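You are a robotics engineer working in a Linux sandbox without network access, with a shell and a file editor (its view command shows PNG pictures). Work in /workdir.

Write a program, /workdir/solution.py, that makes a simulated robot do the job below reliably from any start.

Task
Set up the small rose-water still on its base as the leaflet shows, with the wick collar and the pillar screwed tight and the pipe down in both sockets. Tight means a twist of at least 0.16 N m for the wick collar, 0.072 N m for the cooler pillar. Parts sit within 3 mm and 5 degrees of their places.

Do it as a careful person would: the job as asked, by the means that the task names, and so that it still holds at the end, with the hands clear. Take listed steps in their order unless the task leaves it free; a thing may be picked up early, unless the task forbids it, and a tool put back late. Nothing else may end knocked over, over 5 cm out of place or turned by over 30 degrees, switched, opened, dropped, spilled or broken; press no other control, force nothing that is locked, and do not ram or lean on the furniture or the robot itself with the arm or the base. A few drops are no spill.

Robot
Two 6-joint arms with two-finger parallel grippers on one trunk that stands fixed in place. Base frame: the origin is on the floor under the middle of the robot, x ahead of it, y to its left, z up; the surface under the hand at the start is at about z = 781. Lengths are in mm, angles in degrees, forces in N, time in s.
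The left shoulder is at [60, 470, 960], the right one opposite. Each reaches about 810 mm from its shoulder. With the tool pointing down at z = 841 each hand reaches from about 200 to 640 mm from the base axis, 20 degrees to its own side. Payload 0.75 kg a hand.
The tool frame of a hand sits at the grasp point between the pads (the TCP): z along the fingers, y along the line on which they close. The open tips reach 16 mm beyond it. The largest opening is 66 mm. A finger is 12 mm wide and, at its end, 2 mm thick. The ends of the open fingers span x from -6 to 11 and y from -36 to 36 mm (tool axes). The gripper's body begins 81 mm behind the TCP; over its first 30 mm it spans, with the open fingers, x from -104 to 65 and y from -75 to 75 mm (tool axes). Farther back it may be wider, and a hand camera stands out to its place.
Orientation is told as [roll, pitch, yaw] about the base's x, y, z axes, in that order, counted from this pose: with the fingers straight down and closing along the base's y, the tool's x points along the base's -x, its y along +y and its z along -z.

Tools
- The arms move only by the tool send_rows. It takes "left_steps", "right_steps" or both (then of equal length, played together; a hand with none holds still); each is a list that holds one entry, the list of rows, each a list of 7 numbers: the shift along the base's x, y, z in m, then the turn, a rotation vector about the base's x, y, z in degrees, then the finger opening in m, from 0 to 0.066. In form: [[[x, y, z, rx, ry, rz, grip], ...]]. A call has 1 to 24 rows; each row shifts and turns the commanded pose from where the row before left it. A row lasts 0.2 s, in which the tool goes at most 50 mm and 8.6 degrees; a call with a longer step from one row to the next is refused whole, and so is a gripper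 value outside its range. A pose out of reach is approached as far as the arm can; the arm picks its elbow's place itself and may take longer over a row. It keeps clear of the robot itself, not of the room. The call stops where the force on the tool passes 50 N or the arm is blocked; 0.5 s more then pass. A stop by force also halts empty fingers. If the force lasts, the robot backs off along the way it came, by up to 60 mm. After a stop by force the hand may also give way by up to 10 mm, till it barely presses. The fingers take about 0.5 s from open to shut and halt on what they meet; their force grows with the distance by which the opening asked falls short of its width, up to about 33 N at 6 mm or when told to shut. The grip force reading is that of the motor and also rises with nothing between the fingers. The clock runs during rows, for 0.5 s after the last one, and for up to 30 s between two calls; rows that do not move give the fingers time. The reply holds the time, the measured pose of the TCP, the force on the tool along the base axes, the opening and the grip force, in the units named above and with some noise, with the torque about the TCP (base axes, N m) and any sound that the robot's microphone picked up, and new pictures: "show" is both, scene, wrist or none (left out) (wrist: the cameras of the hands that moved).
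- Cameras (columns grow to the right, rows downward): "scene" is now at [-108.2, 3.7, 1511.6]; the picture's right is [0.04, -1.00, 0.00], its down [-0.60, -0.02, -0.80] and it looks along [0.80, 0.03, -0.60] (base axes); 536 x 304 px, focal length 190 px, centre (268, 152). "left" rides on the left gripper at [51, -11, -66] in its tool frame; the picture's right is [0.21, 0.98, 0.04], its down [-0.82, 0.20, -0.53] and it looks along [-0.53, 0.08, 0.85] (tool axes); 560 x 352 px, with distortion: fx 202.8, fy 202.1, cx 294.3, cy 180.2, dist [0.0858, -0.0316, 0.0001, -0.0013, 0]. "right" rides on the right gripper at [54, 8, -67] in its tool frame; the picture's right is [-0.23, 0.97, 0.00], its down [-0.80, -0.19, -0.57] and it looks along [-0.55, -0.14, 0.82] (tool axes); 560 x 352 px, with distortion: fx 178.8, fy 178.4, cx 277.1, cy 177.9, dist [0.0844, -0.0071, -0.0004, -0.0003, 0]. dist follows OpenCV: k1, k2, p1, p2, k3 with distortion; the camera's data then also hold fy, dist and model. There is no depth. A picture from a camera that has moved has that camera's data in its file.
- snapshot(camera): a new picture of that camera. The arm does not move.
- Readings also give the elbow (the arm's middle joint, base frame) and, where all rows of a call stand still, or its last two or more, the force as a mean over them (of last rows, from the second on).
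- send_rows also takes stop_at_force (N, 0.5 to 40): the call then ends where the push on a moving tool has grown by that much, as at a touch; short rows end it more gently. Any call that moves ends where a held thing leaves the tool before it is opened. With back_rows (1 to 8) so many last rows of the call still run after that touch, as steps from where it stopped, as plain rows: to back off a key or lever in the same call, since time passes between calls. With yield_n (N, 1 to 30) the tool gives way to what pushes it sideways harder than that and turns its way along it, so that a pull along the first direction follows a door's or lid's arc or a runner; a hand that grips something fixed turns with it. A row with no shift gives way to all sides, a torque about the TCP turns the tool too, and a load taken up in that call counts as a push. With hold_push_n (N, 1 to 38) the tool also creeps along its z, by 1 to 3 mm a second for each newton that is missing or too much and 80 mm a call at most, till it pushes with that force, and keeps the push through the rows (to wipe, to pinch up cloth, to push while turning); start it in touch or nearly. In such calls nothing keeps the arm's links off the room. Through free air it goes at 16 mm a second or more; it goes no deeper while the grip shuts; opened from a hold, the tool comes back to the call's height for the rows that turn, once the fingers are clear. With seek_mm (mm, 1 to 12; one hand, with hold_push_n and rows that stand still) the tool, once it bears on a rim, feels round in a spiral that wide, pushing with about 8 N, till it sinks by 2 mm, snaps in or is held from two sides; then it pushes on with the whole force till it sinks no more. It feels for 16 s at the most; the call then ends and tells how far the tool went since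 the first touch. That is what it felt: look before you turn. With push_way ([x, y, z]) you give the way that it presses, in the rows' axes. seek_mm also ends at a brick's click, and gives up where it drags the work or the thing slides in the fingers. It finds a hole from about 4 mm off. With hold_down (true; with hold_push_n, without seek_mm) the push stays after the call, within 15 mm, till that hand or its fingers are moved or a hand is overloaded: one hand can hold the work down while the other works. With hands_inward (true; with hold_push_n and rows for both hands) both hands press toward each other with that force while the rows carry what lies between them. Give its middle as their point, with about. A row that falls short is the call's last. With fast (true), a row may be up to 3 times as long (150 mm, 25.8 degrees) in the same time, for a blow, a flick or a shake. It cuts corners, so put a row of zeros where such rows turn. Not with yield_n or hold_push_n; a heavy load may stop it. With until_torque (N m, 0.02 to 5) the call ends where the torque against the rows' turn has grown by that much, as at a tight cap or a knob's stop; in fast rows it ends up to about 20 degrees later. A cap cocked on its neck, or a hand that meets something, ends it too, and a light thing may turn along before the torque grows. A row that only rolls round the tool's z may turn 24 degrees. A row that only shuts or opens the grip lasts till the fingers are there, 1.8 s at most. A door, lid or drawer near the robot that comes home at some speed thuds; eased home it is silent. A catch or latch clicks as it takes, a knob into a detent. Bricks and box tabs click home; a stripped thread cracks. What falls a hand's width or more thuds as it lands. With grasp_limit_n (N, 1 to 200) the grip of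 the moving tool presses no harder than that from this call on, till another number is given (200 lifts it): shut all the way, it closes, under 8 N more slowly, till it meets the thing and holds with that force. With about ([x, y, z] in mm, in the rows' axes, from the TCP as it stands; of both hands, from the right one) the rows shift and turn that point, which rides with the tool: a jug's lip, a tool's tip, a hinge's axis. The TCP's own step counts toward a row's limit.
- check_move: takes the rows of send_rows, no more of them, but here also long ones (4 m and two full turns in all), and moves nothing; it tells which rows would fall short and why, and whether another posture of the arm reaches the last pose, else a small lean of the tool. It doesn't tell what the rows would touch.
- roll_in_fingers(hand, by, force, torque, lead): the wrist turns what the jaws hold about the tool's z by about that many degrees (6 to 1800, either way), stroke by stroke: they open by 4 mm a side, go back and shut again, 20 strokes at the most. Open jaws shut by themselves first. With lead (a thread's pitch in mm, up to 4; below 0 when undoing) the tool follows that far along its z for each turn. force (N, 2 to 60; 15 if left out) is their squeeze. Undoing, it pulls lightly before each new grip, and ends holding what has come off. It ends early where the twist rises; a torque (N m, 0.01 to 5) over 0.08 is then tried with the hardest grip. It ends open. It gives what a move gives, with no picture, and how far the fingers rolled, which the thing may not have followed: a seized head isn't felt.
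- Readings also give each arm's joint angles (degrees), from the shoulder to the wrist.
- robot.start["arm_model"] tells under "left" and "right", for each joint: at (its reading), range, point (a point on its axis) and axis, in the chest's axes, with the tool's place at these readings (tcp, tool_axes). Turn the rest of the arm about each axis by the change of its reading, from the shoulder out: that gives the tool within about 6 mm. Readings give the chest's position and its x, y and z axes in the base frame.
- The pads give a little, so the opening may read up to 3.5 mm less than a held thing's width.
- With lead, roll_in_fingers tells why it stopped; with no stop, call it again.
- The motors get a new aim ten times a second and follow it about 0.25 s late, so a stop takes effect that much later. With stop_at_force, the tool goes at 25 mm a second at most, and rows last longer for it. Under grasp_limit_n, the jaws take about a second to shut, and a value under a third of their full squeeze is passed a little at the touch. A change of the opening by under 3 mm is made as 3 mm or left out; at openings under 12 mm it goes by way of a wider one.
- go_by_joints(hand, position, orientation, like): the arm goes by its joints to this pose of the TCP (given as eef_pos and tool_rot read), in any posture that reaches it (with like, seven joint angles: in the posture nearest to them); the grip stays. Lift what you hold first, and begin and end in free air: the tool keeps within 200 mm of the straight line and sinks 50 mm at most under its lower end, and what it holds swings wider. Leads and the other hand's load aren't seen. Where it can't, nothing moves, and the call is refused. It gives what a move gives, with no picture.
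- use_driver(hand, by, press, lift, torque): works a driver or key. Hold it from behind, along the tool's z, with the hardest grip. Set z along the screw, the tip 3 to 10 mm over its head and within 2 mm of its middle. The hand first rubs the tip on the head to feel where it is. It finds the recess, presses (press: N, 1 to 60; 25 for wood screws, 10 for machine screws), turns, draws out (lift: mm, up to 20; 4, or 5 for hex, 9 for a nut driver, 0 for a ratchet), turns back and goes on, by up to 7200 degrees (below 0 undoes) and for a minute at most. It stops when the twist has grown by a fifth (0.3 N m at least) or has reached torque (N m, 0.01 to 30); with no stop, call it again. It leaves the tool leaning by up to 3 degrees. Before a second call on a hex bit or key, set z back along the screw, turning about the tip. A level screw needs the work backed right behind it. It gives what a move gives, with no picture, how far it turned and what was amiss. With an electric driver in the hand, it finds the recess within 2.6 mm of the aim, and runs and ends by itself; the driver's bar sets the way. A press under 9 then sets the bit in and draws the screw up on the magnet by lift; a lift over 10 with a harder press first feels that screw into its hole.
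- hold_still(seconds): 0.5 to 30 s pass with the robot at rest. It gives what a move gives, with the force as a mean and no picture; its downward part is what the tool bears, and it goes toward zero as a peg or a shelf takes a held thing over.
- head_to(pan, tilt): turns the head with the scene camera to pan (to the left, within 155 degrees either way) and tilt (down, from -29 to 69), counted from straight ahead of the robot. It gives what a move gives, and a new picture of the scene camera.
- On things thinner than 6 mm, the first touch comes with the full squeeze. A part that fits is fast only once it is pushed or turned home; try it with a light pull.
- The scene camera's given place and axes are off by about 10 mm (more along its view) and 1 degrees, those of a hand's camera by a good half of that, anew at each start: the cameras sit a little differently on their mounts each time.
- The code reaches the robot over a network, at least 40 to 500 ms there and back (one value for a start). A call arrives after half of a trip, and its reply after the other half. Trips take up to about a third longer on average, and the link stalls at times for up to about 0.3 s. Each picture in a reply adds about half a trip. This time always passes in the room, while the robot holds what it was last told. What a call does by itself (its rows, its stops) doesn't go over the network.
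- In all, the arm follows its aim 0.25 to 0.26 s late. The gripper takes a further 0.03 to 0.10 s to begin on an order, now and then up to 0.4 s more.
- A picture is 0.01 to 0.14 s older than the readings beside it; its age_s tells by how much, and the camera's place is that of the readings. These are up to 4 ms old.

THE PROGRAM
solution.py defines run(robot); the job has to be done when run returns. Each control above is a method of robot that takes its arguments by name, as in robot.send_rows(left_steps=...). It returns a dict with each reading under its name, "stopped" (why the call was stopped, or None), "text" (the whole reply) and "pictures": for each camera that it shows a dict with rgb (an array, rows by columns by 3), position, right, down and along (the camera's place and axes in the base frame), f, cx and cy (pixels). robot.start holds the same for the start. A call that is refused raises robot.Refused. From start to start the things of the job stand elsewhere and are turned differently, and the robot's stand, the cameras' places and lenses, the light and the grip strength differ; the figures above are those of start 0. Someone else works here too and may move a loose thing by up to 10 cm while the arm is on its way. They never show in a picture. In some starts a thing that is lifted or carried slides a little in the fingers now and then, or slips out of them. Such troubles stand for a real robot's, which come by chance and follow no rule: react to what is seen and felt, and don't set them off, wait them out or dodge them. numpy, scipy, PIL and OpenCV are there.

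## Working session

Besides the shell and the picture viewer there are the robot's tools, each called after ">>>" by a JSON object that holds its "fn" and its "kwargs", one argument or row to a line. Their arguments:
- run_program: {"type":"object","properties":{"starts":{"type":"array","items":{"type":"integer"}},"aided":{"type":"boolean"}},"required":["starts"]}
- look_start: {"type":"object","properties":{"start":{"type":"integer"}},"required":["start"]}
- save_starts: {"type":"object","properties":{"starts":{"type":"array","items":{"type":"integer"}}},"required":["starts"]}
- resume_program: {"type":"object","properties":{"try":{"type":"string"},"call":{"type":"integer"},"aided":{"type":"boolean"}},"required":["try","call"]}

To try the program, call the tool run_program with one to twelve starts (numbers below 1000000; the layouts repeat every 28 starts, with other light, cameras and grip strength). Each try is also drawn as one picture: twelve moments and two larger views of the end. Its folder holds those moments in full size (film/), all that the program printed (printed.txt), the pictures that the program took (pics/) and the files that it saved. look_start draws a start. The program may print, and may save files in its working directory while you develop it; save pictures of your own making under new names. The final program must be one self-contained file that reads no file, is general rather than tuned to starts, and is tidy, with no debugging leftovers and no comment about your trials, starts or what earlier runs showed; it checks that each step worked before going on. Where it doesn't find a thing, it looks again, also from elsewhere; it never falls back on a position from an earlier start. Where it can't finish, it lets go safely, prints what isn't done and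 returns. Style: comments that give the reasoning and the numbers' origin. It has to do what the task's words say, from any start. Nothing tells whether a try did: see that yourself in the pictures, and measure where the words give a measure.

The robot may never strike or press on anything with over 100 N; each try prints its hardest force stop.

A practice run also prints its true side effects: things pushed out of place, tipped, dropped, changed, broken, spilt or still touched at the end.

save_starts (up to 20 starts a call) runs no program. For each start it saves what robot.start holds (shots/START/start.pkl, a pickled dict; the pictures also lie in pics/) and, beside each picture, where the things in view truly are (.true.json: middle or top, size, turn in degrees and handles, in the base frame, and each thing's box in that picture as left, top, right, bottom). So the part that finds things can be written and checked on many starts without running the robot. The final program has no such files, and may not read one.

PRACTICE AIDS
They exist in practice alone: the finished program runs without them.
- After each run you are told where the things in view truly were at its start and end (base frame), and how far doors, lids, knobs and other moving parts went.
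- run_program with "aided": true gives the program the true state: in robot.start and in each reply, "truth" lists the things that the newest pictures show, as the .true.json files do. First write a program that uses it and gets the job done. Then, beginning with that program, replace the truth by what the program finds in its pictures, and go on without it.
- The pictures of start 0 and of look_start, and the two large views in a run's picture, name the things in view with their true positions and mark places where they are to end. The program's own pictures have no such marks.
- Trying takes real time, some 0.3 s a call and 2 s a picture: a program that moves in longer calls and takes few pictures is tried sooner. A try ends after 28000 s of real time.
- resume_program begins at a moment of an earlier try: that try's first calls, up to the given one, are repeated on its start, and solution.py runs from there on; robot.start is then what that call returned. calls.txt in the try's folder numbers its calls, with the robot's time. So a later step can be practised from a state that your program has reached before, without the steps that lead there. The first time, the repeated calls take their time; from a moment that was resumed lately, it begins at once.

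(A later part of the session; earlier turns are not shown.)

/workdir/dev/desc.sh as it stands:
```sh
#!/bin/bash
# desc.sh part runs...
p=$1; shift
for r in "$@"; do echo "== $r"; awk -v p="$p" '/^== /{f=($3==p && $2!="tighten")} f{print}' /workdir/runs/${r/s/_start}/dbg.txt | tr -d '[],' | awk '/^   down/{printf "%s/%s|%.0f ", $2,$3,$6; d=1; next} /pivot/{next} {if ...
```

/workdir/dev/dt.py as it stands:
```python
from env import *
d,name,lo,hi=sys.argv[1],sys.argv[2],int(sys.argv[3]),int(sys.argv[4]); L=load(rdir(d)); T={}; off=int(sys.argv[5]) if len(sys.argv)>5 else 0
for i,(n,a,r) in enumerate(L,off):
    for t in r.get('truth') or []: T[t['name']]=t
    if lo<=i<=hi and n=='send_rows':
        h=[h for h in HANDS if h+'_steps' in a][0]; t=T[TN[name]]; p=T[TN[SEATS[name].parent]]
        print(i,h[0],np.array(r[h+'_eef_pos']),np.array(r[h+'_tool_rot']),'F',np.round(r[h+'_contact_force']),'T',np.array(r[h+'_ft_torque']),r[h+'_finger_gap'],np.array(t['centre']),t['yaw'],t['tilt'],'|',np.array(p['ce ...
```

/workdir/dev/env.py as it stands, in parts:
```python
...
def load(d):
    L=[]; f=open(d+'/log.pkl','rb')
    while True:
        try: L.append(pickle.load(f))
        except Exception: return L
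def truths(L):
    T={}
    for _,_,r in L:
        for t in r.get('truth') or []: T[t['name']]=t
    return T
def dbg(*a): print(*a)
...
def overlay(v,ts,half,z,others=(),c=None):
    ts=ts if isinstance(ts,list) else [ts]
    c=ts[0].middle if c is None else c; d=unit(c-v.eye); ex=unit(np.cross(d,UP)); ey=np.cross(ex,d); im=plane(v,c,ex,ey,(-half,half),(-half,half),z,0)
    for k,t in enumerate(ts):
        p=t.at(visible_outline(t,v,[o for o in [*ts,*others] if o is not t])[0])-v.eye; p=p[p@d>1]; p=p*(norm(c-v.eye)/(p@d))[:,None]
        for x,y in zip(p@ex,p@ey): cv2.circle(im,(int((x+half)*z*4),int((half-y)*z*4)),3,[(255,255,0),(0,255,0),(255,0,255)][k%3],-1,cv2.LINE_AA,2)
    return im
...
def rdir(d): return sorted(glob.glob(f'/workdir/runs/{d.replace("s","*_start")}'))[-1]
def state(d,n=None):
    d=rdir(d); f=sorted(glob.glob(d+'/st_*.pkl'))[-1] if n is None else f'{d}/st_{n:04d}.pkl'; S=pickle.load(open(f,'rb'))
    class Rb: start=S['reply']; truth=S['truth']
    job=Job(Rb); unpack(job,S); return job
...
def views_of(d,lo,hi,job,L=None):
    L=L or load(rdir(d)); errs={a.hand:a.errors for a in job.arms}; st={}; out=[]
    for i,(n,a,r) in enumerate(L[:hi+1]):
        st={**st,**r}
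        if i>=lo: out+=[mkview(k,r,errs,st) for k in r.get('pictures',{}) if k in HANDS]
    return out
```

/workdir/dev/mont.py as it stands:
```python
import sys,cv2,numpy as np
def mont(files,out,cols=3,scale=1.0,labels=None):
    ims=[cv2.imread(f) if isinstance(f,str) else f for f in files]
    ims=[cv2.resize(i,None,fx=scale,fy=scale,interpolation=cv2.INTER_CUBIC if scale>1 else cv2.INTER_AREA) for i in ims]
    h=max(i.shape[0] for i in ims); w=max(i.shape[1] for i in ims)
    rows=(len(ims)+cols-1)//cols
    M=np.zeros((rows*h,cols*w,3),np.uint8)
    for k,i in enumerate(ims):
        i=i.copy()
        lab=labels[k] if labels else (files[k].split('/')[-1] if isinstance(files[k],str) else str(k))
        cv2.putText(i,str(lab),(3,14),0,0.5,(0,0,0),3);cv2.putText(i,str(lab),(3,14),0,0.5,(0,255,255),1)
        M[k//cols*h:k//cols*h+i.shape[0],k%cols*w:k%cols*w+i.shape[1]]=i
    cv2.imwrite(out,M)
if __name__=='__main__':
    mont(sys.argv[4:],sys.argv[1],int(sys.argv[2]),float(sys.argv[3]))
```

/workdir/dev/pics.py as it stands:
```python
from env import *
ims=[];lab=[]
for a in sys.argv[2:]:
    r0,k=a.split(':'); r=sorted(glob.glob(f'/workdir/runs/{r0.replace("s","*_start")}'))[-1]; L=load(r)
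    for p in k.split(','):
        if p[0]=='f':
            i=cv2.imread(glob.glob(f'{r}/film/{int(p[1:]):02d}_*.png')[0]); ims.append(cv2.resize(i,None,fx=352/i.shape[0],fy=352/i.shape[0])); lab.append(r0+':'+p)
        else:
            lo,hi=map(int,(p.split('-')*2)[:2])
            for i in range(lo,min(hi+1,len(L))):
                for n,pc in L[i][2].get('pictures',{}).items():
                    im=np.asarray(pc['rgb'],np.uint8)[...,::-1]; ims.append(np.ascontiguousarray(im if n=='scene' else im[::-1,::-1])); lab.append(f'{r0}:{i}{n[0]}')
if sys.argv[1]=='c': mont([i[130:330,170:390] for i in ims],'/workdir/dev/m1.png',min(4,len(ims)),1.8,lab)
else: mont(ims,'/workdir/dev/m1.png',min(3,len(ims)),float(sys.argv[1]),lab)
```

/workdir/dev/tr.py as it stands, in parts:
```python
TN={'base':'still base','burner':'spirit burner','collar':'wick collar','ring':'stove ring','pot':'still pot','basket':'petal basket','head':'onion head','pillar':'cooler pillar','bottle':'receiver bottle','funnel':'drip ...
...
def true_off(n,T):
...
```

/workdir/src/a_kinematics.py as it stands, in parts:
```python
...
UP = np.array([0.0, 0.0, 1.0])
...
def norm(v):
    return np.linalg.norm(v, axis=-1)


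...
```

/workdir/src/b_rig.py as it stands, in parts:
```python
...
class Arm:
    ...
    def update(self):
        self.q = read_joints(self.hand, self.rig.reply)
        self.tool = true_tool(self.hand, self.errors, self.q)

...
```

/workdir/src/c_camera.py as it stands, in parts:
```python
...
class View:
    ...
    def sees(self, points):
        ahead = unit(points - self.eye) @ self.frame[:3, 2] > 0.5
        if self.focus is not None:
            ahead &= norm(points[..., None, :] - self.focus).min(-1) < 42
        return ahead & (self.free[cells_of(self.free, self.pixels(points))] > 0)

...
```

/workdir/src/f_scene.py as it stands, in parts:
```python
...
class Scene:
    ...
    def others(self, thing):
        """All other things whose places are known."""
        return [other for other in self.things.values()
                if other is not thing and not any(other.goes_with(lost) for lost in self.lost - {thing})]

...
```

View /workdir/dev/m1.png

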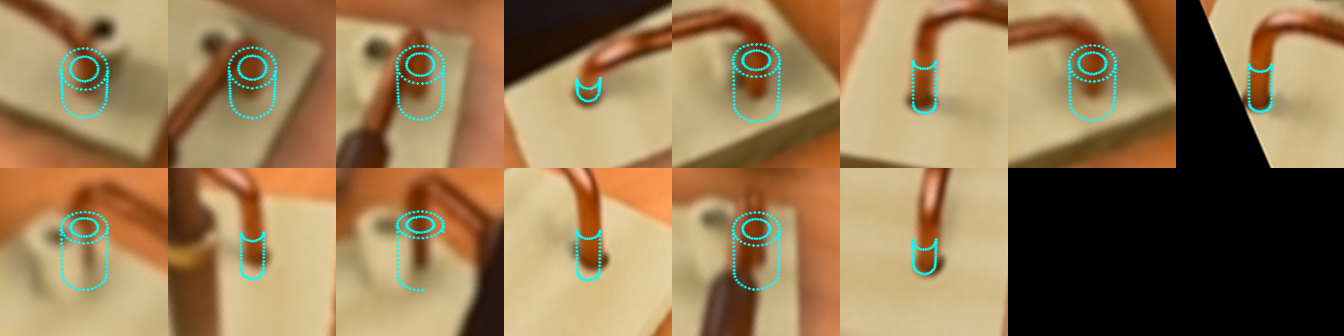

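```bash
cd /workdir; awk '/^== seat pipe/{f=1} f{print}' runs/041_start21/dbg.txt | head -44 | cut -c1-150 | tr -s ' '; cd dev; python3 dt.py 041s21 pipe 1132 1166 | cut -c1-150 | tr -s ' '; python3 pics.py 0.6 041s21:1132-1166
```

```text
== seat pipe call 1120 t 1524.3
 meet 7.1 [383. 135. 891.] 42.0
pipe 35.6 [('left', 18, 76), ('right', 18, 45)]
 check pipe 0.63 585 [-0.7 -0.7 -0.3 0. 0. 0.2]
 check pipe 0.63 545 [ 0.2 -0.1 0.3 -0. 0. -0. ]
 approach [-0. 0.2 0.2 -0.2 0.7 -0. ] [3.0, -12.1, -6.3]
 grip 17.8 18.1 33.5
 inhand pipe 0.74 228 [ 0. 0.3 -1.6 -0.2 0.1 -0.1]
 meet 7.8 [370. 154. 938.] 28.0
 inhand pipe 0.09 204 [-0.2 0. -0.1 0. 0.1 0. ]
 inhand pipe 0.09 204 [-0.2 0. -0.1 0. 0.1 0. ]
 check pipe 0.38 456 [ 2.6 4.6 8.1 2.6 2.6 -1.5]
 check pipe 0.36 479 [-0.4 0.6 1.7 1.1 -0.9 0.4]
 approach [-0.2 0.2 -0.9 0.1 0.1 0.2] [-5.2, -15.5, 0.5]
 grip 18.1 18.1 32.7
 inhand pipe 0.28 245 [0.7 0.1 0.1 0. 0.3 0. ]
 inhand pipe 0.28 245 [0.7 0.1 0.1 0. 0.3 0. ]
 vantage [ 14. -38. 11.] 0.4 1.0
 inhand pipe 0.38 235 [ 0.5 -0. -0.9 0.3 1.2 0.4]
 check base 0.75 910 [-0.6 1.5 -0.1 -0. -0.1 -0.4]
 bearer head [-0.1 -0.1 -0. -0. 0. 0. ]
 bearer drum [-0. -0. -0. 0. -0. 0.]
 inhand pipe 0.49 283 [ -6.5 3.2 0.5 -2.4 -10. 2. ]
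 check base 0.74 937 [ 0.2 -0.3 -0.4 -0. 0. 0. ]
 bearer head [ 0. -0.2 0. -0. 0. 0. ]
 bearer drum [ 0. 0. 0. 0. -0. -0.]
 inhand pipe 0.48 286 [-1.2 -0.2 0.2 -0.2 -1. -0.3]
 check base 0.73 1094 [ 2. 0.5 0.7 0. -0.3 -0.1]
 bearer head [-0.1 0. 0. -0. 0. -0. ]
 bearer drum [-0. -0. 0. -0. -0. -0.]
 check base 0.61 2186 [-2.2 -0.8 0.5 -0.3 0. 0.1]
 check base 0.65 2021 [ 0.2 0.4 -1. 0.1 -0.1 0.3]
 near pipe [ 0.23 369.39] [ 0.1 0.4 -0. 0. -0. 0. ]
 near head [ 0.56 437.6 ] [ 0.2 0.2 0. -0. 0. 0. ]
 near drum [ 0.61 740.85] [ 0.1 -0.2 -0.3 0. -0. 0. ]
 spot [167, 214] 67.0 turn [ 0.3 -0.2 0.2] shift [-0.1 -1.2 0.9] off [-1.2 0. 24.8 -0.3 0.7 0.7]
 TRUE 1166 pipe [ 0.4 -31. 39.3] yaw -6 tilt 62 base 480,-88,-81
 above 8 [2.3 8.3] 0.6 [12.6, 8.8, 3.8]
 above 5 [1.2 6.6] 0.6 [11.1, 7.5, 1.3]
 above 3.5 [1.2 3.4] 0.2 [12.6, 9.2, 3.9]
 above 2.5 [0.5 2.7] 0.4 [2.1, 1.5, -0.5]
 TRUE 1170 pipe [ 1.4 -31.1 34.3] yaw -7 tilt 62 base 480,-88,-81
 pivot [-1.4 -0.2 0.8 0.3 -1.4 -0. ]
 down [ 1.8 20.2] [5.5, 3.0, 4.2]
1132 l [313.9 169.2 896.9] [-73.7 -14.3 137.1] F [ 4. -11. -7.] T [-0.28 0.16 -0.12] 17.8 [318. 198. 863.] 97.0 1 | [480. -88. 797.] 0
1134 l [239.9 234.8 921.6] [ -42. -2.1 -146.4] F [-7. 9. -1.] T [ 0.28 0.12 -0.05] 15.4 [232. 259. 900.] 177.0 55 | [480. -88. 797.] 0
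1135 l [364.6 164.2 966.1] [-43.3 -15.6 -75.5] F [-12. 5. -2.] T [ 0.14 0.06 -0.17] 15.4 [343. 162. 948.] -112.0 48 | [480. -88. 797.] 0
1137 r [320.7 103.5 981.7] [-64.9 -34.7 101.9] F [0. 3. 3.] T [-0.01 -0.01 -0.23] 38.1 [344. 162. 948.] -112.0 48 | [480. -88. 797.] 0
1138 r [320.7 103.5 981.8] [-64.9 -34.7 102. ] F [0. 4. 4.] T [-0.09 0.02 -0.26] 38.1 [344. 162. 948.] -112.0 48 | [480. -88. 797.] 0
1140 r [346.9 118.3 976. ] [-62.5 -36.9 99.5] F [ -4. -15. 1.] T [-0.05 -0.16 -0.21] 32.0 [344. 162. 948.] -112.0 48 | [480. -88. 797.] 0
1142 r [356.1 125. 975.7] [-64. -38.6 101.2] F [ -5. -15. 1.] T [-0.03 0.03 -0.2 ] 32.0 [344. 162. 948.] -112.0 48 | [480. -88. 797.] 0
1143 r [364.3 129.5 975.2] [-64.5 -38.6 101.3] F [ -5. -15. 1.] T [-0.05 -0.11 -0.22] 32.0 [344. 162. 948.] -112.0 48 | [480. -88. 797.] 0
1144 r [368.1 131.1 974. ] [-64.4 -38.7 101.3] F [ -5. -15. 0.] T [-0.04 -0.12 -0.19] 32.0 [344. 162. 948.] -112.0 48 | [480. -88. 797.] 0
1145 r [370.3 133. 971.7] [-64.4 -38.6 101.3] F [ -5. -16. 0.] T [-0.04 -0.12 -0.2 ] 32.0 [344. 162. 948.] -112.0 48 | [480. -88. 797.] 0
1146 r [370.7 132.6 972.1] [-64.4 -38.8 101.2] F [ -4. -12. 0.] T [ 0.02 -0.14 -0.17] 18.1 [344. 163. 948.] -112.0 49 | [480. -88. 797.] 0
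1147 l [367.1 163.5 966.2] [-43.2 -15.4 -75.8] F [-13. 7. -3.] T [-0.19 -0.07 0.19] 15.4 [346. 162. 948.] -112.0 49 | [480. -88. 797.] 0
1148 l [367.1 163.5 966.2] [-43.2 -15.4 -75.8] F [-7. 5. 0.] T [ 0.09 0.15 -0.1 ] 29.3 [345. 162. 946.] -112.0 49 | [480. -88. 797.] 0
1149 l [ 402.8 180.5 1005. ] [-43. -15.4 -76. ] F [-17. 6. -4.] T [-0.01 -0.24 0.15] 29.3 [345. 162. 946.] -112.0 49 | [480. -88. 797.] 0
1150 l [ 356.7 469.4 1132.9] [ 0. -16.7 -0.5] F [ 6. -1. 5.] T [-0.03 0.15 -0.02] 29.3 [345. 162. 946.] -112.0 49 | [480. -88. 797.] 0
1152 r [ 494.4 -153. 1141.9] [-35.3 -32.2 119.8] F [10. 6. 2.] T [ 0.04 -0.2 -0.13] 17.9 [ 468. -151. 1115.] -83.0 65 | [480. -88. 797.] 0
1154 r [ 478.7 -113. 1118. ] [-34.9 -33.1 120.4] F [3. 0. 4.] T [-0.03 0.2 0.13] 17.9 [ 451. -111. 1091.] -82.0 65 | [480. -88. 797.] 0
1155 r [ 480.9 -110.5 1099.2] [-35.1 -33.2 120.4] F [3. 2. 4.] T [-0.16 0.14 0.14] 17.9 [ 453. -109. 1072.] -82.0 65 | [480. -88. 797.] 0
1157 r [ 476.4 -104.5 1088.2] [-33.6 -24.2 114.8] F [-10. -8. -7.] T [0.05 0.06 0.03] 17.9 [ 450. -104. 1063.] -87.0 63 | [480. -88. 797.] 0
1159 l [ 453.4 161.6 1089.9] [ 35.7 52.6 -132. ] F [-6. 8. -2.] T [0.06 0.12 0.27] 29.3 [ 451. -104. 1064.] -87.0 62 | [480. -88. 797.] 0
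1160 l [ 381.1 -73.1 1035.6] [-54.7 63.7 95.6] F [-5. 12. -0.] T [ 0.01 -0.03 0.27] 29.3 [ 451. -104. 1064.] -87.0 62 | [480. -88. 797.] 0
1162 l [ 202.1 162.3 1123.5] [ 16. -15.3 -87.4] F [ 2. -8. 4.] T [-0.23 -0.17 -0.04] 29.3 [ 451. -103. 1064.] -87.0 62 | [480. -88. 797.] 0
1163 l [ 506.4 38. 1060.9] [-51.1 58.7 23.6] F [-0. 0. 3.] T [ 0.15 0.04 -0.25] 29.3 [ 451. -103. 1064.] -87.0 62 | [480. -88. 797.] 0
1164 l [ 506.7 38.2 1025.4] [-51.2 58.9 23.5] F [ 3. -2. 3.] T [ 0.09 -0.04 0.04] 29.3 [ 451. -103. 1064.] -87.0 62 | [480. -88. 797.] 0
1166 l [ 358.2 471.8 1133.7] [ -0.3 -17. 0. ] F [ 9. -0. 5.] T [-0.05 -0.3 0.02] 29.3 [ 451. -103. 1064.] -87.0 62 | [480. -88. 797.] 0
```

View /workdir/dev/m1.png

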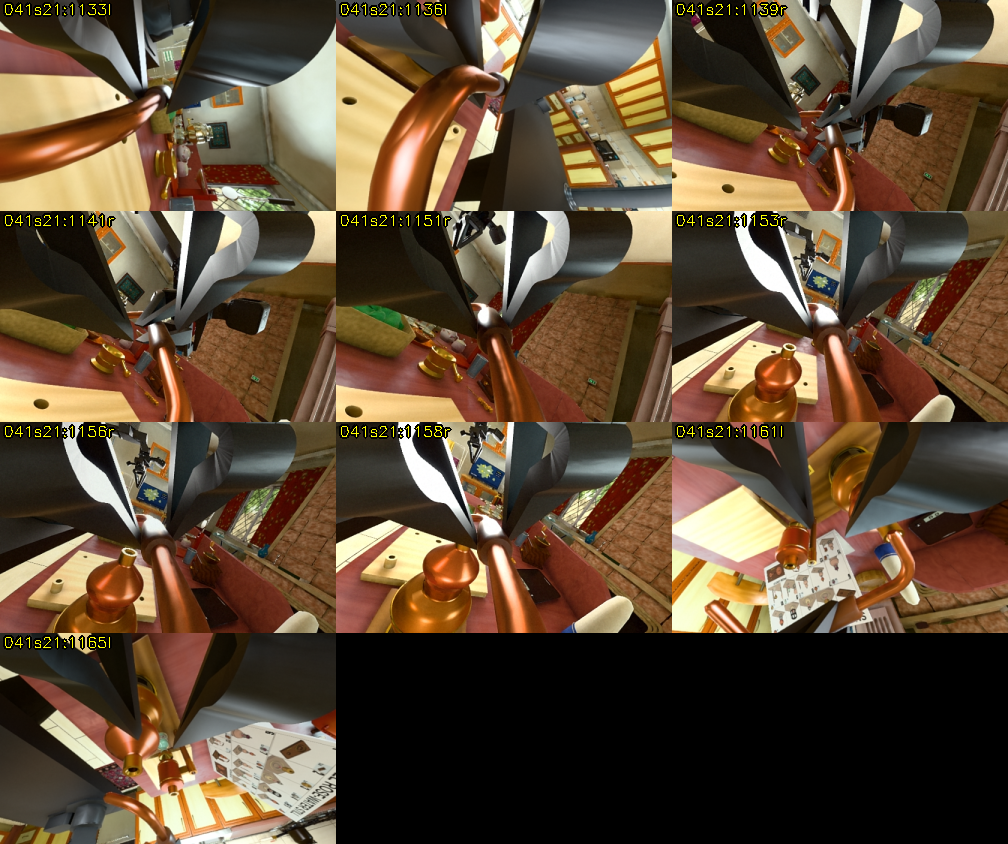

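```bash
cd /workdir; awk '/^== recover pipe call 1172/{f=1} f{print}' runs/041_start16/dbg.txt | head -64 | cut -c1-110 | tr -s ' ' | grep -v TRUE; echo; grep -h "near \(pipe\|drum\|pillar\)" runs/041_start*/dbg.txt | tr -d '[]' | awk '{a[$2]=a[$2]" "$3} END{for(k in a) print k, a[k]}'; cd dev; python3 pics.py 0.7 041s16:f11
```

```text
== recover pipe call 1172 t 1893.0
 review base 0.59 27301 [-1.4 2.2 -0.8 0. -0. -0.5]
 review burner 0.0 0 [0. 0. 0. 0. 0. 0.]
 review collar 0.0 0 [ 0. 0. -0. 0. 0. -0.]
 review ring 0.56 7443 [ 0.5 0.6 -0.5 -0.8 -0.2 -0. ]
 review pot 0.52 6359 [ 0.5 1.9 -0.4 -0.3 -0.5 0. ]
 review basket 0.0 0 [ 0. -0. 0. 0. -0. 0.]
 review head 0.29 2514 [ 1. 0.8 -0.7 0.8 -0.6 -0. ]
 review pillar 0.57 4575 [-0.2 0.9 -0.4 1.1 0.3 0. ]
 review bottle 0.61 3001 [-0.3 -0.5 -0. 0.2 0.6 -0. ]
 review funnel 0.57 1419 [-0.3 -1. -0. -0.2 1.3 -0. ]
 review drum 0.51 3317 [ 1.5 -1.8 -0.1 0.3 -0.6 2. ]
 review pipe 0.17 2231 [ 1.6 -0.4 -0.5 -0.5 -0.2 0.4]
 found? head [534. 680. 821.] 176.0 [0.15] 0.31 False
 found? head [778. 365. 823.] 0.0 [0.15] 0.24 False
 found? head [434. 146. 819.] 114.0 [0.15] 0.25 False
 found? head [ 799. -112. 816.] 117.0 [0.13] 0.26 False
 found? head [ 819. -155. 831.] 0.0 [0.13] 0.29 False
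 found? head [ 816. -131. 820.] 117.0 [0.12] 0.28 False
 found? head [556. 96. 982.] 4.0 [0.08] 0.16 True
 found? head [542. 110. 993.] 21.0 [0.08] 0.19 False
 found? head [535. 101. 993.] 32.0 [0.1] 0.17 False
 found? head [556. 88. 987.] 34.0 [0.08] 0.18 False
 found? head [537. 106. 997.] 18.0 [0.06] 0.17 False
 found? head [530. 81. 986.] 18.0 [0.06] 0.19 False
 found? pipe [476. 14. 811.] 80.0 [0.26] 0.59 False
 found? pipe [490. 99. 831.] 0.0 [0.08] 0.15 True
 found? pipe [ 751. -379. 827.] 0.0 [0.08] 0.15 False
 found? pipe [ 726. -351. 833.] 0.0 [0.07] 0.14 False
 found? pipe [ 716. -336. 836.] 0.0 [0.06] 0.13 False
 found? pipe [510. 130. 829.] 0.0 [0.07] 0.14 True
 found? pipe [520. 71. 831.] 0.0 [0.04] 0.12 True
== seat head call 1222 t 1975.0
FAIL head the head is nowhere to be seen 1222
== recover head call 1222 t 1975.0
 review base 0.61 30807 [-0.1 -0.1 -0.3 -0. 0. 0. ]
 review burner 0.0 0 [ 0. -0. 0. -0. 0. 0.]
 review collar 0.0 0 [ 0. -0. 0. 0. 0. -0.]
 review ring 0.64 7116 [ 0.9 1.1 -0.3 -0.5 -0.4 -0. ]
 review pot 0.61 6085 [ 0.5 1.8 -0.3 -0.3 -0.4 0. ]
 review basket 0.33 815 [ 0.5 0.5 -0.2 -0.4 0.5 -0. ]
 review pillar 0.56 7504 [-0.3 0.6 0.1 0.9 0.3 0. ]
 review bottle 0.6 3830 [ 0.2 -0. -0.4 0.1 0.5 -0. ]
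 review funnel 0.58 2002 [ 0.7 -0.4 -0.7 -0.5 0.8 -0. ]
 review drum 0.53 5933 [ 1.2 -1.9 0.6 0.3 -0.7 3.6]
 review pipe 0.63 3469 [ 0. -0.9 -1.1 -0.9 0.2 -0.1]
 found? basket [549. -72. 837.] 0.0 [0.19] 0.51 True
 found? basket [552. -71. 820.] 131.0 [0.19] 0.38 True
 found? basket [604. 675. 812.] 119.0 [0.2] 0.35 False
 found? basket [608. 684. 811.] 89.0 [0.18] 0.34 False
 found? basket [ 804. -643. 809.] 89.0 [0.17] 0.38 False
 found? basket [549. -65. 826.] 122.0 [0.17] 0.32 True
 found? basket [553. 99. 951.] 6.0 [0.17] 0.32 True
 found? basket [541. 105. 949.] 18.0 [0.14] 0.32 True
 found? basket [538. 103. 961.] 16.0 [0.12] 0.26 True
 found? basket [544. 92. 947.] 25.0 [0.12] 0.29 True
 found? basket [557. 108. 938.] 31.0 [0.1] 0.17 True
 found? basket [553. 93. 957.] 34.0 [0.09] 0.24 True
 found? head [445. 145. 829.] 78.0 [0.19] 0.35 False
 found? head [535. 677. 826.] 178.0 [0.14] 0.36 False
 found? head [785. 744. 820.] 57.0 [0.15] 0.29 False
 found? head [772. 362. 828.] 0.0 [0.14] 0.26 False
 found? head [544. 672. 827.] 0.0 [0.14] 0.34 False
 found? head [ 812. -101. 826.] 73.0 [0.12] 0.28 False

pipe  0.73 0.66 0.75 0.69 0.72 0.43 0.42 0.32 0.31 0.22 0.47 0.71 0.77 0.23 0.55 0.62 0.59 0.65
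drum  0.75 0.5 0.68 0.5 0.69 0.53 0.65 0.64 0.63 0.54 0.58 0.52 0.58 0.67 0.6 0.54 0.78 0.75 0.75 0.6 0.69 0.61 0.74 0.7 0.57 0.66 0.58 0.52 0.51 0.52
pillar  0.86 0.68 0.83 0.72 0.67 0.86 0.71 0.89 0.76 0.73 0.65 0.84 0.76 0.92 0.69 0.64 0.71 0.79 0.69 0.87 0.71 0.52 0.6
```

```bash
cd /workdir/dev; cat > t1.py <<'E'
from env import *
job=state('041s16',1222); sc=job.scene; L=load(rdir('041s16')); views=views_of('041s16',1172,1222,job,L); T=truths(L[:1222])
print(len(views),{k:T[TN['head']][k] for k in T[TN['head']]}); print(T[TN['pipe']]); print(sc.table)
ims=[]
for c,t in ((np.array(T[TN['head']]['centre']),sc.things['pipe']),(sc.things['basket'].middle+20*UP,sc.things['basket'])):
    vs=sorted([v for v in views if v.sees(c[None])[0]],key=lambda v:norm(v.eye-c))[:6]
    ims.append(np.hstack([overlay(v,t,70,1.6,sc.others(t),c=c) for v in vs]))
cv2.imwrite('m2.png',np.vstack(ims))
E
python3 t1.py
```

```text
22 {'name': 'onion head', 'centre': [448.0, 141.0, 825.0], 'size': [78.0, 78.0, 82.0], 'yaw': -75.0, 'tilt': 100, 'foot_top_z': [769.0, 881.0]}
{'name': 'swan neck pipe', 'centre': [478.0, 10.0, 809.0], 'size': [180.0, 19.0, 84.0], 'yaw': -177.0, 'tilt': 75, 'foot_top_z': [782.0, 835.0]}
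785.6153645203674
```

View /workdir/dev/m2.png

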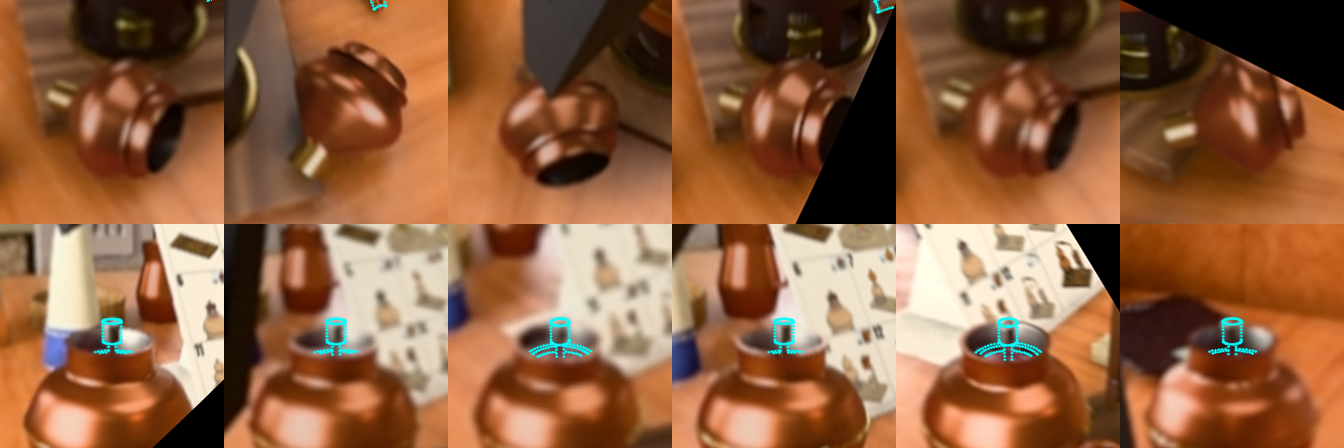

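```bash
cd /workdir/dev; cat > t2.py <<'E'
from env import *
for d in sys.argv[1:]:
    L=load(rdir(d)); T={}; last=None; marks={int(l.split()[4]):l.split()[1][0]+'-'+l.split()[2] for l in open(rdir(d)+'/dbg.txt') if l.startswith('== ') and len(l.split())>5 and l.split()[4].isdigit()}
    out=[]
    for i,(n,a,r) in enumerate(L):
        seen={t['name']:t for t in r.get('truth') or []}; T.update(seen)
        if i in marks and last is not None: out.append(marks[i])
        if TN['head'] in seen and TN['base'] in seen:
            o=np.array(true_off('head',T).split('[')[1].split(']')[0].split(),float)
            if norm(o)<6 and (last is None or norm(o[:2]-last[:2])>1.6): out.append(f"{i}:({o[0]:.1f},{o[1]:.1f})"); last=o
    print(d,' '.join(out),len(L))
E
python3 t2.py 041s11 041s21 041s17 041s5 041s12; cd ..; W=400 dev/desc.sh pipe 041s11 041s17 041s5
```

```text
041s11 413:(-2.4,0.2) 414:(-0.6,-0.6) s-pillar 459:(-2.0,0.2) t-pillar 652:(0.3,0.2) 880:(0.3,2.4) 909:(-0.6,0.6) s-bottle s-funnel s-drum s-pipe 1101:(0.3,2.4) 1125
041s21 448:(0.9,-1.4) s-pillar t-pillar 658:(1.6,-3.6) 664:(1.7,-1.3) 887:(-0.3,-2.3) s-bottle s-funnel s-drum s-pipe r-pipe s-pipe 1338:(-0.6,-4.2) 1354
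041s17 463:(-2.6,0.6) 464:(-0.7,-0.5) s-pillar 526:(-0.7,-2.8) t-pillar 818:(-1.6,-0.8) 911:(-2.7,-2.7) s-bottle s-funnel s-drum s-pipe 1157:(-0.7,-2.8) 1176
041s5 456:(0.5,2.4) s-pillar t-pillar 570:(-1.3,1.1) 734:(-2.3,-0.4) 775:(-2.6,1.6) s-bottle s-funnel s-drum s-pipe 1035
041s12 531:(0.3,1.4) s-pillar t-pillar 698:(-2.1,0.0) s-bottle s-funnel s-drum s-pipe 1013
== 041s11
   spot 161 193 76.0 turn -0.1  0.2  1.  shift -0.  -0.7  0.9 off -0.   0.3 31.1 -0.2  0.2  0.8
T1090(-0.9 1.4 30.2 y0 t0) T1094(0. 1. 19.2 y-1 t0) 0.9/17.5|4 2.2/17.3|1 1.6/16.3|-1 0.9/10.8|4 0.1/8.4|2 0.5/7.3|0 0.1/3.5|5 0.3/2.8|5 1.9/1.4|6 1.8/0.9|-3 
T1121(-0.4 0.1 -0.8 y-2 t3) 

== 041s17
   spot 115 194 79.0 turn  0.1 -0.5  0.1 shift  1.5  0.4 -1.6 off -2.3  2.  29.7  0.7  0.8 -1. 
T1146(-2.7 -0.5 28.4 y0 t1) T1152(0.2 -2.7 17.4 y1 t0) 0.8/15.4|4 0.7/14.6|1 0.4/12.5|1 1./11.1|2 0.5/6.|4 1.2/2.1|2 0.6/2.5|2 
T1173(-0.8 -2.6 -0.6 y1 t2) 

== 041s5
   spot 128 235 79.0 turn  1.1 -0.3 -0.2 shift 0.3 1.3 0.3 off -0.8  0.4 26.5 -0.4 -0.  -0.1
T1000(-2.6 -0.6 26. y-1 t1) T1008(-1.6 -0.4 18. y0 t1) 1./14.7|3 0.5/14.4|4 0.8/13.7|3 0.6/8.8|-4 0.5/7.|3 0.2/5.9|4 1.4/1.2|-2 0.5/1.1|-4 
T1031(-2.4 -1.6 -1. y-1 t2) 
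```

```bash
cd /workdir; cat src/b_rig.py src/g_room.py
```

```text
# ======================================================================================
# Driving the arms
# ======================================================================================

FULL_OPENING = 66.0
PAD = np.array([2.5, 0.0, 16.0])      # the middle of the fingertips, in the tool frame


class Failure(Exception):
    """A step did not work out."""


class Arm:
    def __init__(self, rig, hand):
        self.rig, self.hand = rig, hand
        self.errors = np.zeros(len(ERROR_SPREAD))
        self.load, self.load_width = None, 0.0    # the thing in the fingers, and their gap on it
        self.view = None               # the last picture of the hand's camera
        self.adrift = True             # whether `aim` is only a guess, as it is at first and after a stop
        self.update()
        self.aim = self.q              # the joint angles that the motors are told
        self.wanted = self.q           # where the joints are meant to be
        self.drag = np.full(6, 0.5)    # for the three big joints: 0 after a move down in angle, 1 after one up
        self.trim = np.zeros((2, 6))   # what the last moves have shown beyond lag(), for either way
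        self.opening = FULL_OPENING

    def reading(self, name):
        return self.rig.reply[f"{self.hand}_{name}"]

    def update(self):
        self.q = read_joints(self.hand, self.rig.reply)
        self.tool = true_tool(self.hand, self.errors, self.q)

    @property
    def frame(self):
        return self.tool

    @property
    def hold(self):
        """The tool's pose in the frame of its load."""
        return inverse(self.load.frame) @ self.tool

    @property
    def pinch(self):
        """The point of its load that the pads have."""
        return self.hold[:3] @ [*PAD - 8 * UP, 1] / self.load.scale

    def goes_with(self, other):
        return self is other

    @property
    def gap(self):
        return self.reading("finger_gap")

    @property
    def still_holds(self):
        return self.gap > 0.5 * self.load_width - 0.8

    @property
    def other(self):
        return next(arm for arm in self.rig.arms.values() if arm is not self)

    def joints_for(self, tool):
        return joints_for(self.hand, self.errors, tool)

    def lag(self, q):
        """Degrees by which the big joints stop beyond their aim, as measured. The shoulder's friction grows
        with the arm's lever: it is 3 degrees (30 mm) when a stretched arm rises."""
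        lever = norm((forward(self.hand, q)[1] - shoulder(self.hand))[:2])
        falling, rising = self.trim + [[0.09, 0.0056 * lever, 0.55, 0, 0, 0], [-0.09, 0.0025 * (lever - 350), 0.15, 0, 0, 0]]
        return falling + self.drag * (rising - falling)

    def anchor(self, q):
        """Rows are relative; this absolute move tells where the commanded pose is."""
        goal = forward(self.hand, q)[2]
        angles = Rotation.from_matrix(goal[:3, :3] @ TOOL_DOWN).as_euler("xyz", degrees=True)
        self.rig.call("go_by_joints", hand=self.hand, position=goal[:3, 3].tolist(), orientation=angles.tolist(),
                      like=np.insert(q, 2, 0).tolist())
        self.aim, self.wanted, self.adrift = q, self.q, False
        self.trim *= 0

    def aims(self, path):
        """Motor aims that lead the joints along a path."""
        # A tiny move is not worth turning the shoulder's friction round.
        rate = [12, 5 * (np.abs(path[:, 1] - self.wanted[1]).max() > 0.25 or self.drag[1] < 1), 5, 0, 0, 0]
        aims = []
        for q in path:
            self.drag = np.clip(self.drag + (q - self.wanted) * rate, 0, 1)
            self.wanted = q
            aims.append(q - self.lag(q))
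        return aims

    def follow(self, path, focus, **options):
        """Whatever the point `focus` of the tool ends off its path goes into the trim for the next move."""
        self.rig.play({self: self.aims(path)}, **options)
        if focus is not None:
            shift = ((forward(self.hand, self.q)[2] - forward(self.hand, self.wanted)[2]) @ pose(focus))[:3, 3]
            jac = jacobian(self.hand, self.wanted, pose(focus))[:3]
            miss = np.linalg.solve(jac.T @ jac + 0.5 * np.eye(6), jac.T @ shift)
            self.trim = np.clip(self.trim + np.minimum([2 - 2 * self.drag, 2 * self.drag], 1) * miss, -1.5, 1.5)
            self.wanted = self.wanted + miss

    def trace(self, tools, focus=None, **options):
        """Lead the tool through these poses, as nearly as the joints' ranges allow."""
        path = np.unwrap(np.vstack([self.wanted, self.joints_for(tools)]), period=360, axis=0)[1:].clip(*JOINT_RANGE)
        if norm(difference(true_tool(self.hand, self.errors, path), tools)).max() > 20:
            raise Failure(f"a move would leave the {self.hand} arm's reach")
        self.follow(path, focus, **options)

    def glide(self, goal, step=10, focus=PAD / 2):
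        """Go straight to a pose, `step` mm to a row."""
        start = true_tool(self.hand, self.errors, self.wanted)
        way = difference(goal, start)
        share = np.linspace(0, 1, int(max(norm(way[:3]) / step, norm(way[3:]) / 4)) + 2)[1:, None]
        self.trace(pose(start[:3, 3] + share * way[:3], turn(share * way[3:]) @ start[:3, :3]), focus)

    def sweep(self, stations, speed=1.0):
        """Joint angles, one set to a row, straight from station to station, with a soft start and stop."""
        stations = np.vstack([self.wanted, stations])
        fine = np.vstack([np.linspace(a, b, 30) for a, b in zip(stations, stations[1:])])
        steps = difference(*(forward(self.hand, part)[2] for part in (fine[1:], fine[:-1])))
        rows = np.cumsum(np.r_[0, np.maximum(norm(steps[:, :3]) / 40, norm(steps[:, 3:]) / 7.5) / speed + 1e-6])
        count = int(rows[-1]) + 3
        pace = np.minimum(np.minimum(np.arange(count), np.arange(count)[::-1]) + 1, 3)
        return np.array([np.interp(np.cumsum(pace) / pace.sum() * rows[-1], rows, joint) for joint in fine.T]).T

    def grip(self, opening, **options):
        self.opening = float(np.clip(opening, 0, FULL_OPENING))
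        self.rig.play({self: [self.aim]}, rest=1, **options)


class Rig:
    def __init__(self, robot):
        self.robot, self.reply = robot, robot.start
        self.arms = {hand: Arm(self, hand) for hand in HANDS}

    def call(self, control, **arguments):
        try:
            self.reply = {**self.reply, "pictures": {}, "heard": "", **getattr(self.robot, control)(**arguments)}
        except self.robot.Refused as refusal:
            raise Failure(f"{control} was refused: {refusal}") from refusal
        for arm in self.arms.values():
            arm.update()
        return self.reply

    def views(self):
        views = [View(name, self.reply) for name in self.reply["pictures"]]
        for view in views:
            if view.name in HANDS:
                view.tool, view.frame = view.placed(self.arms[view.name].errors)
                self.arms[view.name].view = view
        return views

    def snapshot(self, camera):
        self.call("snapshot", camera=camera)
        return self.views()[0]

    def play(self, paths, rest=0, show=None, **options):
        """Send lists of joint aims as rows; a shorter list waits at its end."""
        length = max(len(path) for path in paths.values()) + rest
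        rows = {}
        for arm, path in paths.items():
            frames = forward(arm.hand, np.vstack([arm.aim, *path] + [path[-1]] * (length - len(path))))[2]
            rows[arm], arm.aim = difference(frames[1:], frames[:-1]), path[-1]
        # A row may span 50 mm and 8.6 degrees; longer ones are cut up.
        cuts = 1 + np.max([np.maximum(norm(r[:, :3]) / 49, norm(r[:, 3:]) / 8.5) for r in rows.values()], 0).astype(int)
        for arm, steps in rows.items():
            steps = np.repeat(steps / cuts[:, None], cuts, 0)
            rows[arm] = np.c_[steps[:, :3] / 1000, steps[:, 3:], np.full(len(steps), arm.opening / 1000)].tolist()
        for first in range(0, cuts.sum(), 24):
            pictures = {"show": show} if show and first + 24 >= cuts.sum() else {}
            self.call("send_rows", **{arm.hand + "_steps": [rows[arm][first:first + 24]] for arm in rows},
                      **pictures, **options)
            if trouble := self.trouble():
                for arm in paths:
                    arm.aim, arm.wanted, arm.adrift = arm.q, arm.q, True
                raise Failure(trouble)

    def trouble(self):
        for arm in self.arms.values():
            if arm.load and not arm.still_holds:
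                return f"the {arm.load.name} has slipped out of the fingers"
        if "out of reach" in self.reply["text"]:
            return "a pose was out of reach"
        if "thud" in str(self.reply["heard"]):
            return "something was heard to fall"
        return self.reply["stopped"]
# ======================================================================================
# Room for the arms
# ======================================================================================

def ball_row(first, last, count):
    return np.linspace(first, last, count)


# The hand as balls (x, y, z, radius) in its tool frame: the fingers' rail, the small camera, the large
# one with its mount, and the wrist motor; then one finger by its edges, with y counted from its pad.
HAND_BALLS = np.vstack([ball_row((x, -62, -90, 20), (x, 62, -90, 20), 6) for x in (-20, 10)]
                       + [ball_row((52, 0, -80, 21), (35, 0, -105, 25), 2),
                          ball_row((-90, 0, -119, 37), (-50, 0, -125, 30), 2),
                          ball_row((0, 0, -125, 42), (0, 0, -200, 45), 3)])
FINGER_BALLS = np.vstack([ball_row((2.5 + 2.5 * side, 1, 15, 1), (2 + 24 * side, y, -56, 5), 11)
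                          for side in (-1, 1) for y in (10, 27)])
JOINT_LIMITS = np.array([[-70, -60, 21, -162, 15, -162], [110, 66.5, 165, 162, 120, 162]])    # plans leave room to correct


def within_limits(q):
    return ((q > JOINT_LIMITS[0]) & (q < JOINT_LIMITS[1])).all(-1)


def tool_balls(gap):
    return np.vstack([HAND_BALLS] + [(FINGER_BALLS + [0, gap / 2, 0, 0]) * [1, side, 1, 1] for side in (-1, 1)])


def arm_balls(arm, q, balls):
    """Centres and radii of the forearm's balls and of these balls that ride on the tool."""
    elbow, wrist, _ = forward(arm.hand, q + arm.errors[:6])
    forearm = np.stack(np.linspace(elbow, wrist, 7), -2)
    return (np.concatenate([forearm, transform(true_tool(arm.hand, arm.errors, q), balls[:, :3])], -2),
            np.r_[np.full(7, 42.0), balls[:, 3]])


def ball_gap(first, second):
    """The least distance between two sets of balls; either may come in batches."""
    a, b = first[0].astype(np.float32), second[0].astype(np.float32)
    gaps = -2 * a @ np.swapaxes(b, -1, -2)
    gaps += (a * a).sum(-1)[..., None] + 1
    gaps += (b * b).sum(-1)[..., None, :]
    return (np.sqrt(gaps, out=gaps) - (first[1][:, None] + second[1]).astype(np.float32)).min((-1, -2))


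def load_balls(thing, tool):
    points = transform(inverse(tool), thing.at(thing.shape.skin))
    points = points[np.unique(np.rint(points / 14), axis=0, return_index=True)[1]]
    return np.c_[points, np.full(len(points), 3.0)]


def hand_and_load(arm):
    return np.vstack([tool_balls(arm.gap)] + ([load_balls(arm.load, arm.tool)] if arm.load else []))


def inward(arm, tool):
    return unit((shoulder(arm.hand) - tool[:3, 3]) * [1, 1, 0])


PARKED = np.array([0.0, -22, 100, 0, 85, 0])
CLUTTER_SIZE = 22.0       # how far a foreign thing is taken to reach beyond the landmarks on it


class Room:
    """What an arm has to keep clear of: the table with its boards, the things, the clutter, the other arm."""

    def __init__(self, scene, arm, taken=None, other_at=None):
        self.arm, self.load, self.table, self.slabs = arm, taken or arm.load, scene.table, scene.slabs()
        self.carried = [thing for thing in scene.others(None) if thing.goes_with(arm)]
        skins = [thing.at(thing.shape.skin) for thing in scene.others(None)
                 if thing not in self.carried and not thing.goes_with(taken)]
        centres, radii = arm_balls(arm.other, arm.other.q if other_at is None else other_at, tool_balls(arm.other.gap))
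        self.other = centres[radii > 10], radii[radii > 10]
        self.trees = [(cKDTree(np.vstack(skins), balanced_tree=False, compact_nodes=False), 0.0),
                      (cKDTree(scene.clutter), CLUTTER_SIZE), (cKDTree(centres[radii <= 10]), 3.0)]

    def distance(self, points, enough):
        return np.min([points[..., 2] - self.table] + [slab.distance(points) for slab in self.slabs]
                      + [tree.query(points, distance_upper_bound=enough + size)[0] - size for tree, size in self.trees], 0)

    def clearance(self, q, balls, enough=25.0):
        centres, radii = arm_balls(self.arm, q, balls)
        gaps = [(self.distance(centres[..., group, :], radii[group].max() + enough) - radii[group]).min(-1)
                for group in (radii <= 10, radii > 10)]
        return np.minimum(np.min(gaps + [ball_gap((centres, radii), self.other)], 0), enough)

    def route(self, goal):
        """Stations of a free way to a posture: straight if possible, else drawn back or lifted at either end.
        With them comes the share of the wanted margin that the way keeps."""
        arm = self.arm
        balls = np.vstack([tool_balls(max(arm.gap, arm.opening))] + [load_balls(thing, arm.tool) for thing in self.carried])
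        ends = np.array([arm.wanted, goal])
        tools = true_tool(arm.hand, arm.errors, ends)
        # The margin is small at the ends, so that a hand can leave a tight spot. It grows to 25 mm on the way,
        # where the arm is fast and strays most.
        least = np.clip(self.clearance(ends, balls) - 1, [-np.inf, 0], 4)

        def retreats(q, tool):
            ways = np.array([UP, inward(arm, tool), -tool[:3, 2]])
            shifts = [(50, 0, 0), (10, 0, 70), (40, 60, 0), (110, 20, 0), (40, 0, 130), (80, 140, 0), (170, 70, 0),
                      (250, 100, 0)] @ ways
            return [q, *filter(within_limits, arm.joints_for(moved(tool, shifts))), np.r_[q[0], PARKED[1:]]]

        def spare(a, b):
            way = np.linspace(a, b, int(np.abs((b - a) * [1, 1, 1, .4, .4, .3]).max() / 0.4) + 2)
            away = [norm(difference(true_tool(arm.hand, arm.errors, way), tool) * [1, 1, 1, 2, 2, 2]) for tool in tools]
            margin = np.minimum((least[:, None] + 0.2 * np.array(away)).min(0), 25)
            some = (margin < 18) | (np.arange(len(way)) % 4 == 0)
            gaps = self.clearance(way[some], balls) - margin[some]
            return 1 + (gaps / (1.5 + 0.8 * np.maximum(margin[some], 0))).min(initial=0)

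        outs, ins = ([(q, spare(end, q)) for q in retreats(end, tool)] for end, tool in zip(ends, tools))
        ways = sorted(((np.array([arm.wanted, a, b, goal]), min(x, y)) for a, x in outs for b, y in ins),
                      key=lambda way: np.abs(np.diff(way[0], axis=0)).max(1).sum())
        best, most = None, 0.0
        for way, room in ways:
            if room > most + 0.04 and (room := min(room, spare(way[1], way[2]))) > most + 0.04:
                best, most = way[1:], room
        if most < 0.8: dbg("   route", round(most, 2), least.round(1))  # dbg
        if best is None:
            raise Failure(f"the {arm.hand} arm has no free way")
        return best, most
```

```bash
cd /workdir; ls start0 start0/pics runs/041_start11 runs/041_start11/film; python3 - <<'E'
import cv2
im=cv2.imread('/workdir/start0/pics/000_scene.png'); print(im.shape)
E
```

```text
runs/041_start11:
cal2.pkl
calls.txt
dbg.txt
film
film.png
log.pkl
pics
printed.txt
solution.py
st_0014.pkl
st_0048.pkl
st_0121.pkl
st_0241.pkl
st_0279.pkl
st_0317.pkl
st_0351.pkl
st_0390.pkl
st_0420.pkl
st_0467.pkl
st_0938.pkl
st_0974.pkl
st_1008.pkl
st_1067.pkl
st_1123.pkl

runs/041_start11/film:
00_0s.png
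01_72s.png
02_105s.png
03_175s.png
04_273s.png
05_420s.png
06_580s.png
07_795s.png
08_979s.png
09_1205s.png
10_1415s.png
11_1622s.png

start0:
pics

start0/pics:
000_left.json
000_left.png
000_right.json
000_right.png
000_scene.json
000_scene.png
(304, 536, 3)
```

View /workdir/start0/pics/000_scene.png

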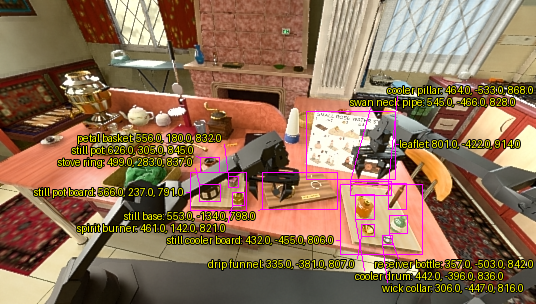

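```bash
cd /workdir/dev; cat > t2.py <<'E'
from env import *
for d in sys.argv[1:]:
    L=load(rdir(d)); T={}; last=None; marks={int(l.split()[4]):l.split()[1][0]+'-'+l.split()[2] for l in open(rdir(d)+'/dbg.txt') if l.startswith('== ') and len(l.split())>5 and l.split()[4].isdigit()}
    out=[]; on=False; acc=[]; cur=''
    for i,(n,a,r) in enumerate(L):
        seen={t['name']:t for t in r.get('truth') or []}; T.update(seen)
        if i in marks or i==len(L)-1 or len(acc)>=(25 if cur=='t-pillar' else 12 if cur=='s-pipe' else 99):
            if acc: m=np.mean(acc,0); out.append(cur+' '+'/'.join(f"{x:.1f},{y:.1f}" for x,y in m))
            acc=[]; cur=marks.get(i,cur); on=on or cur=='s-pillar'
        if on and r.get('pictures') and all(TN[k] in seen for k in('head','base','pot','ring')):
            acc.append([np.array(true_off(k,T).split('[')[1].split(']')[0].split(),float)[:2] for k in ('ring','pot','head')])
    print(d); o2=[o for k,o in enumerate(out) if k==0 or o.split()[1]!=out[k-1].split()[1]]; print('  '+' | '.join(o2))
E
python3 t2.py 041s11 041s21 041s17 041s5
```

```text
041s11
  s-pillar -0.7,-0.6/-0.6,-0.5/-1.9,-1.0 | t-pillar -0.3,-0.2/-0.1,0.2/-1.4,-0.0 | t-pillar 0.5,0.1/0.9,0.9/0.1,0.3 | t-pillar 0.8,0.5/0.8,1.3/0.3,1.1 | s-bottle 0.7,1.1/1.2,2.0/-0.2,1.5 | s-pipe 0.7,1.1/1.2,2.0/-0.2,1.6 | s-pipe 0.7,1.1/0.9,2.1/0.3,3.4
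041s21
  s-pillar 1.0,-0.5/1.9,-1.7/1.9,-1.7 | t-pillar 0.8,-1.0/1.6,-1.9/1.5,-2.4 | t-pillar 0.6,-1.1/1.0,-1.6/0.9,-2.2 | t-pillar 0.9,-0.5/0.7,-1.5/0.7,-1.5 | s-bottle 0.9,-1.4/0.7,-2.4/0.7,-2.4 | s-pipe 0.9,-1.4/0.7,-2.4/0.3,-1.9 | r-pipe 0.9,-1.4/0.7,-2.4/-0.1,-1.3 | s-pipe 0.9,-1.4/0.7,-2.4/0.0,-3.2
041s17
  s-pillar -0.7,-0.6/-0.8,-1.6/-0.8,-1.6 | t-pillar -1.3,-1.7/-0.8,-2.7/-1.5,-2.6 | t-pillar -0.9,-0.6/-0.9,-1.6/-1.8,-1.6 | t-pillar -0.9,-1.0/-1.6,-2.0/-2.6,-1.7 | s-bottle -0.6,-0.8/-1.6,-1.8/-2.6,-1.7 | s-pipe -0.6,-0.8/-1.6,-1.8/-2.3,-1.9 | s-pipe -0.6,-0.8/-1.6,-1.8/-0.7,-2.8
041s5
  s-pillar 0.7,0.4/1.6,1.5/0.7,1.4 | t-pillar -0.3,0.7/-0.3,0.9/-1.2,1.3 | t-pillar -0.6,0.8/-1.6,0.8/-2.6,0.6 | s-bottle -0.7,0.6/-1.9,1.4/-2.9,1.2 | s-pipe -0.7,0.6/-1.9,1.4/-2.5,0.9 | s-pipe -0.7,0.6/-1.9,1.4/-2.0,0.3
```

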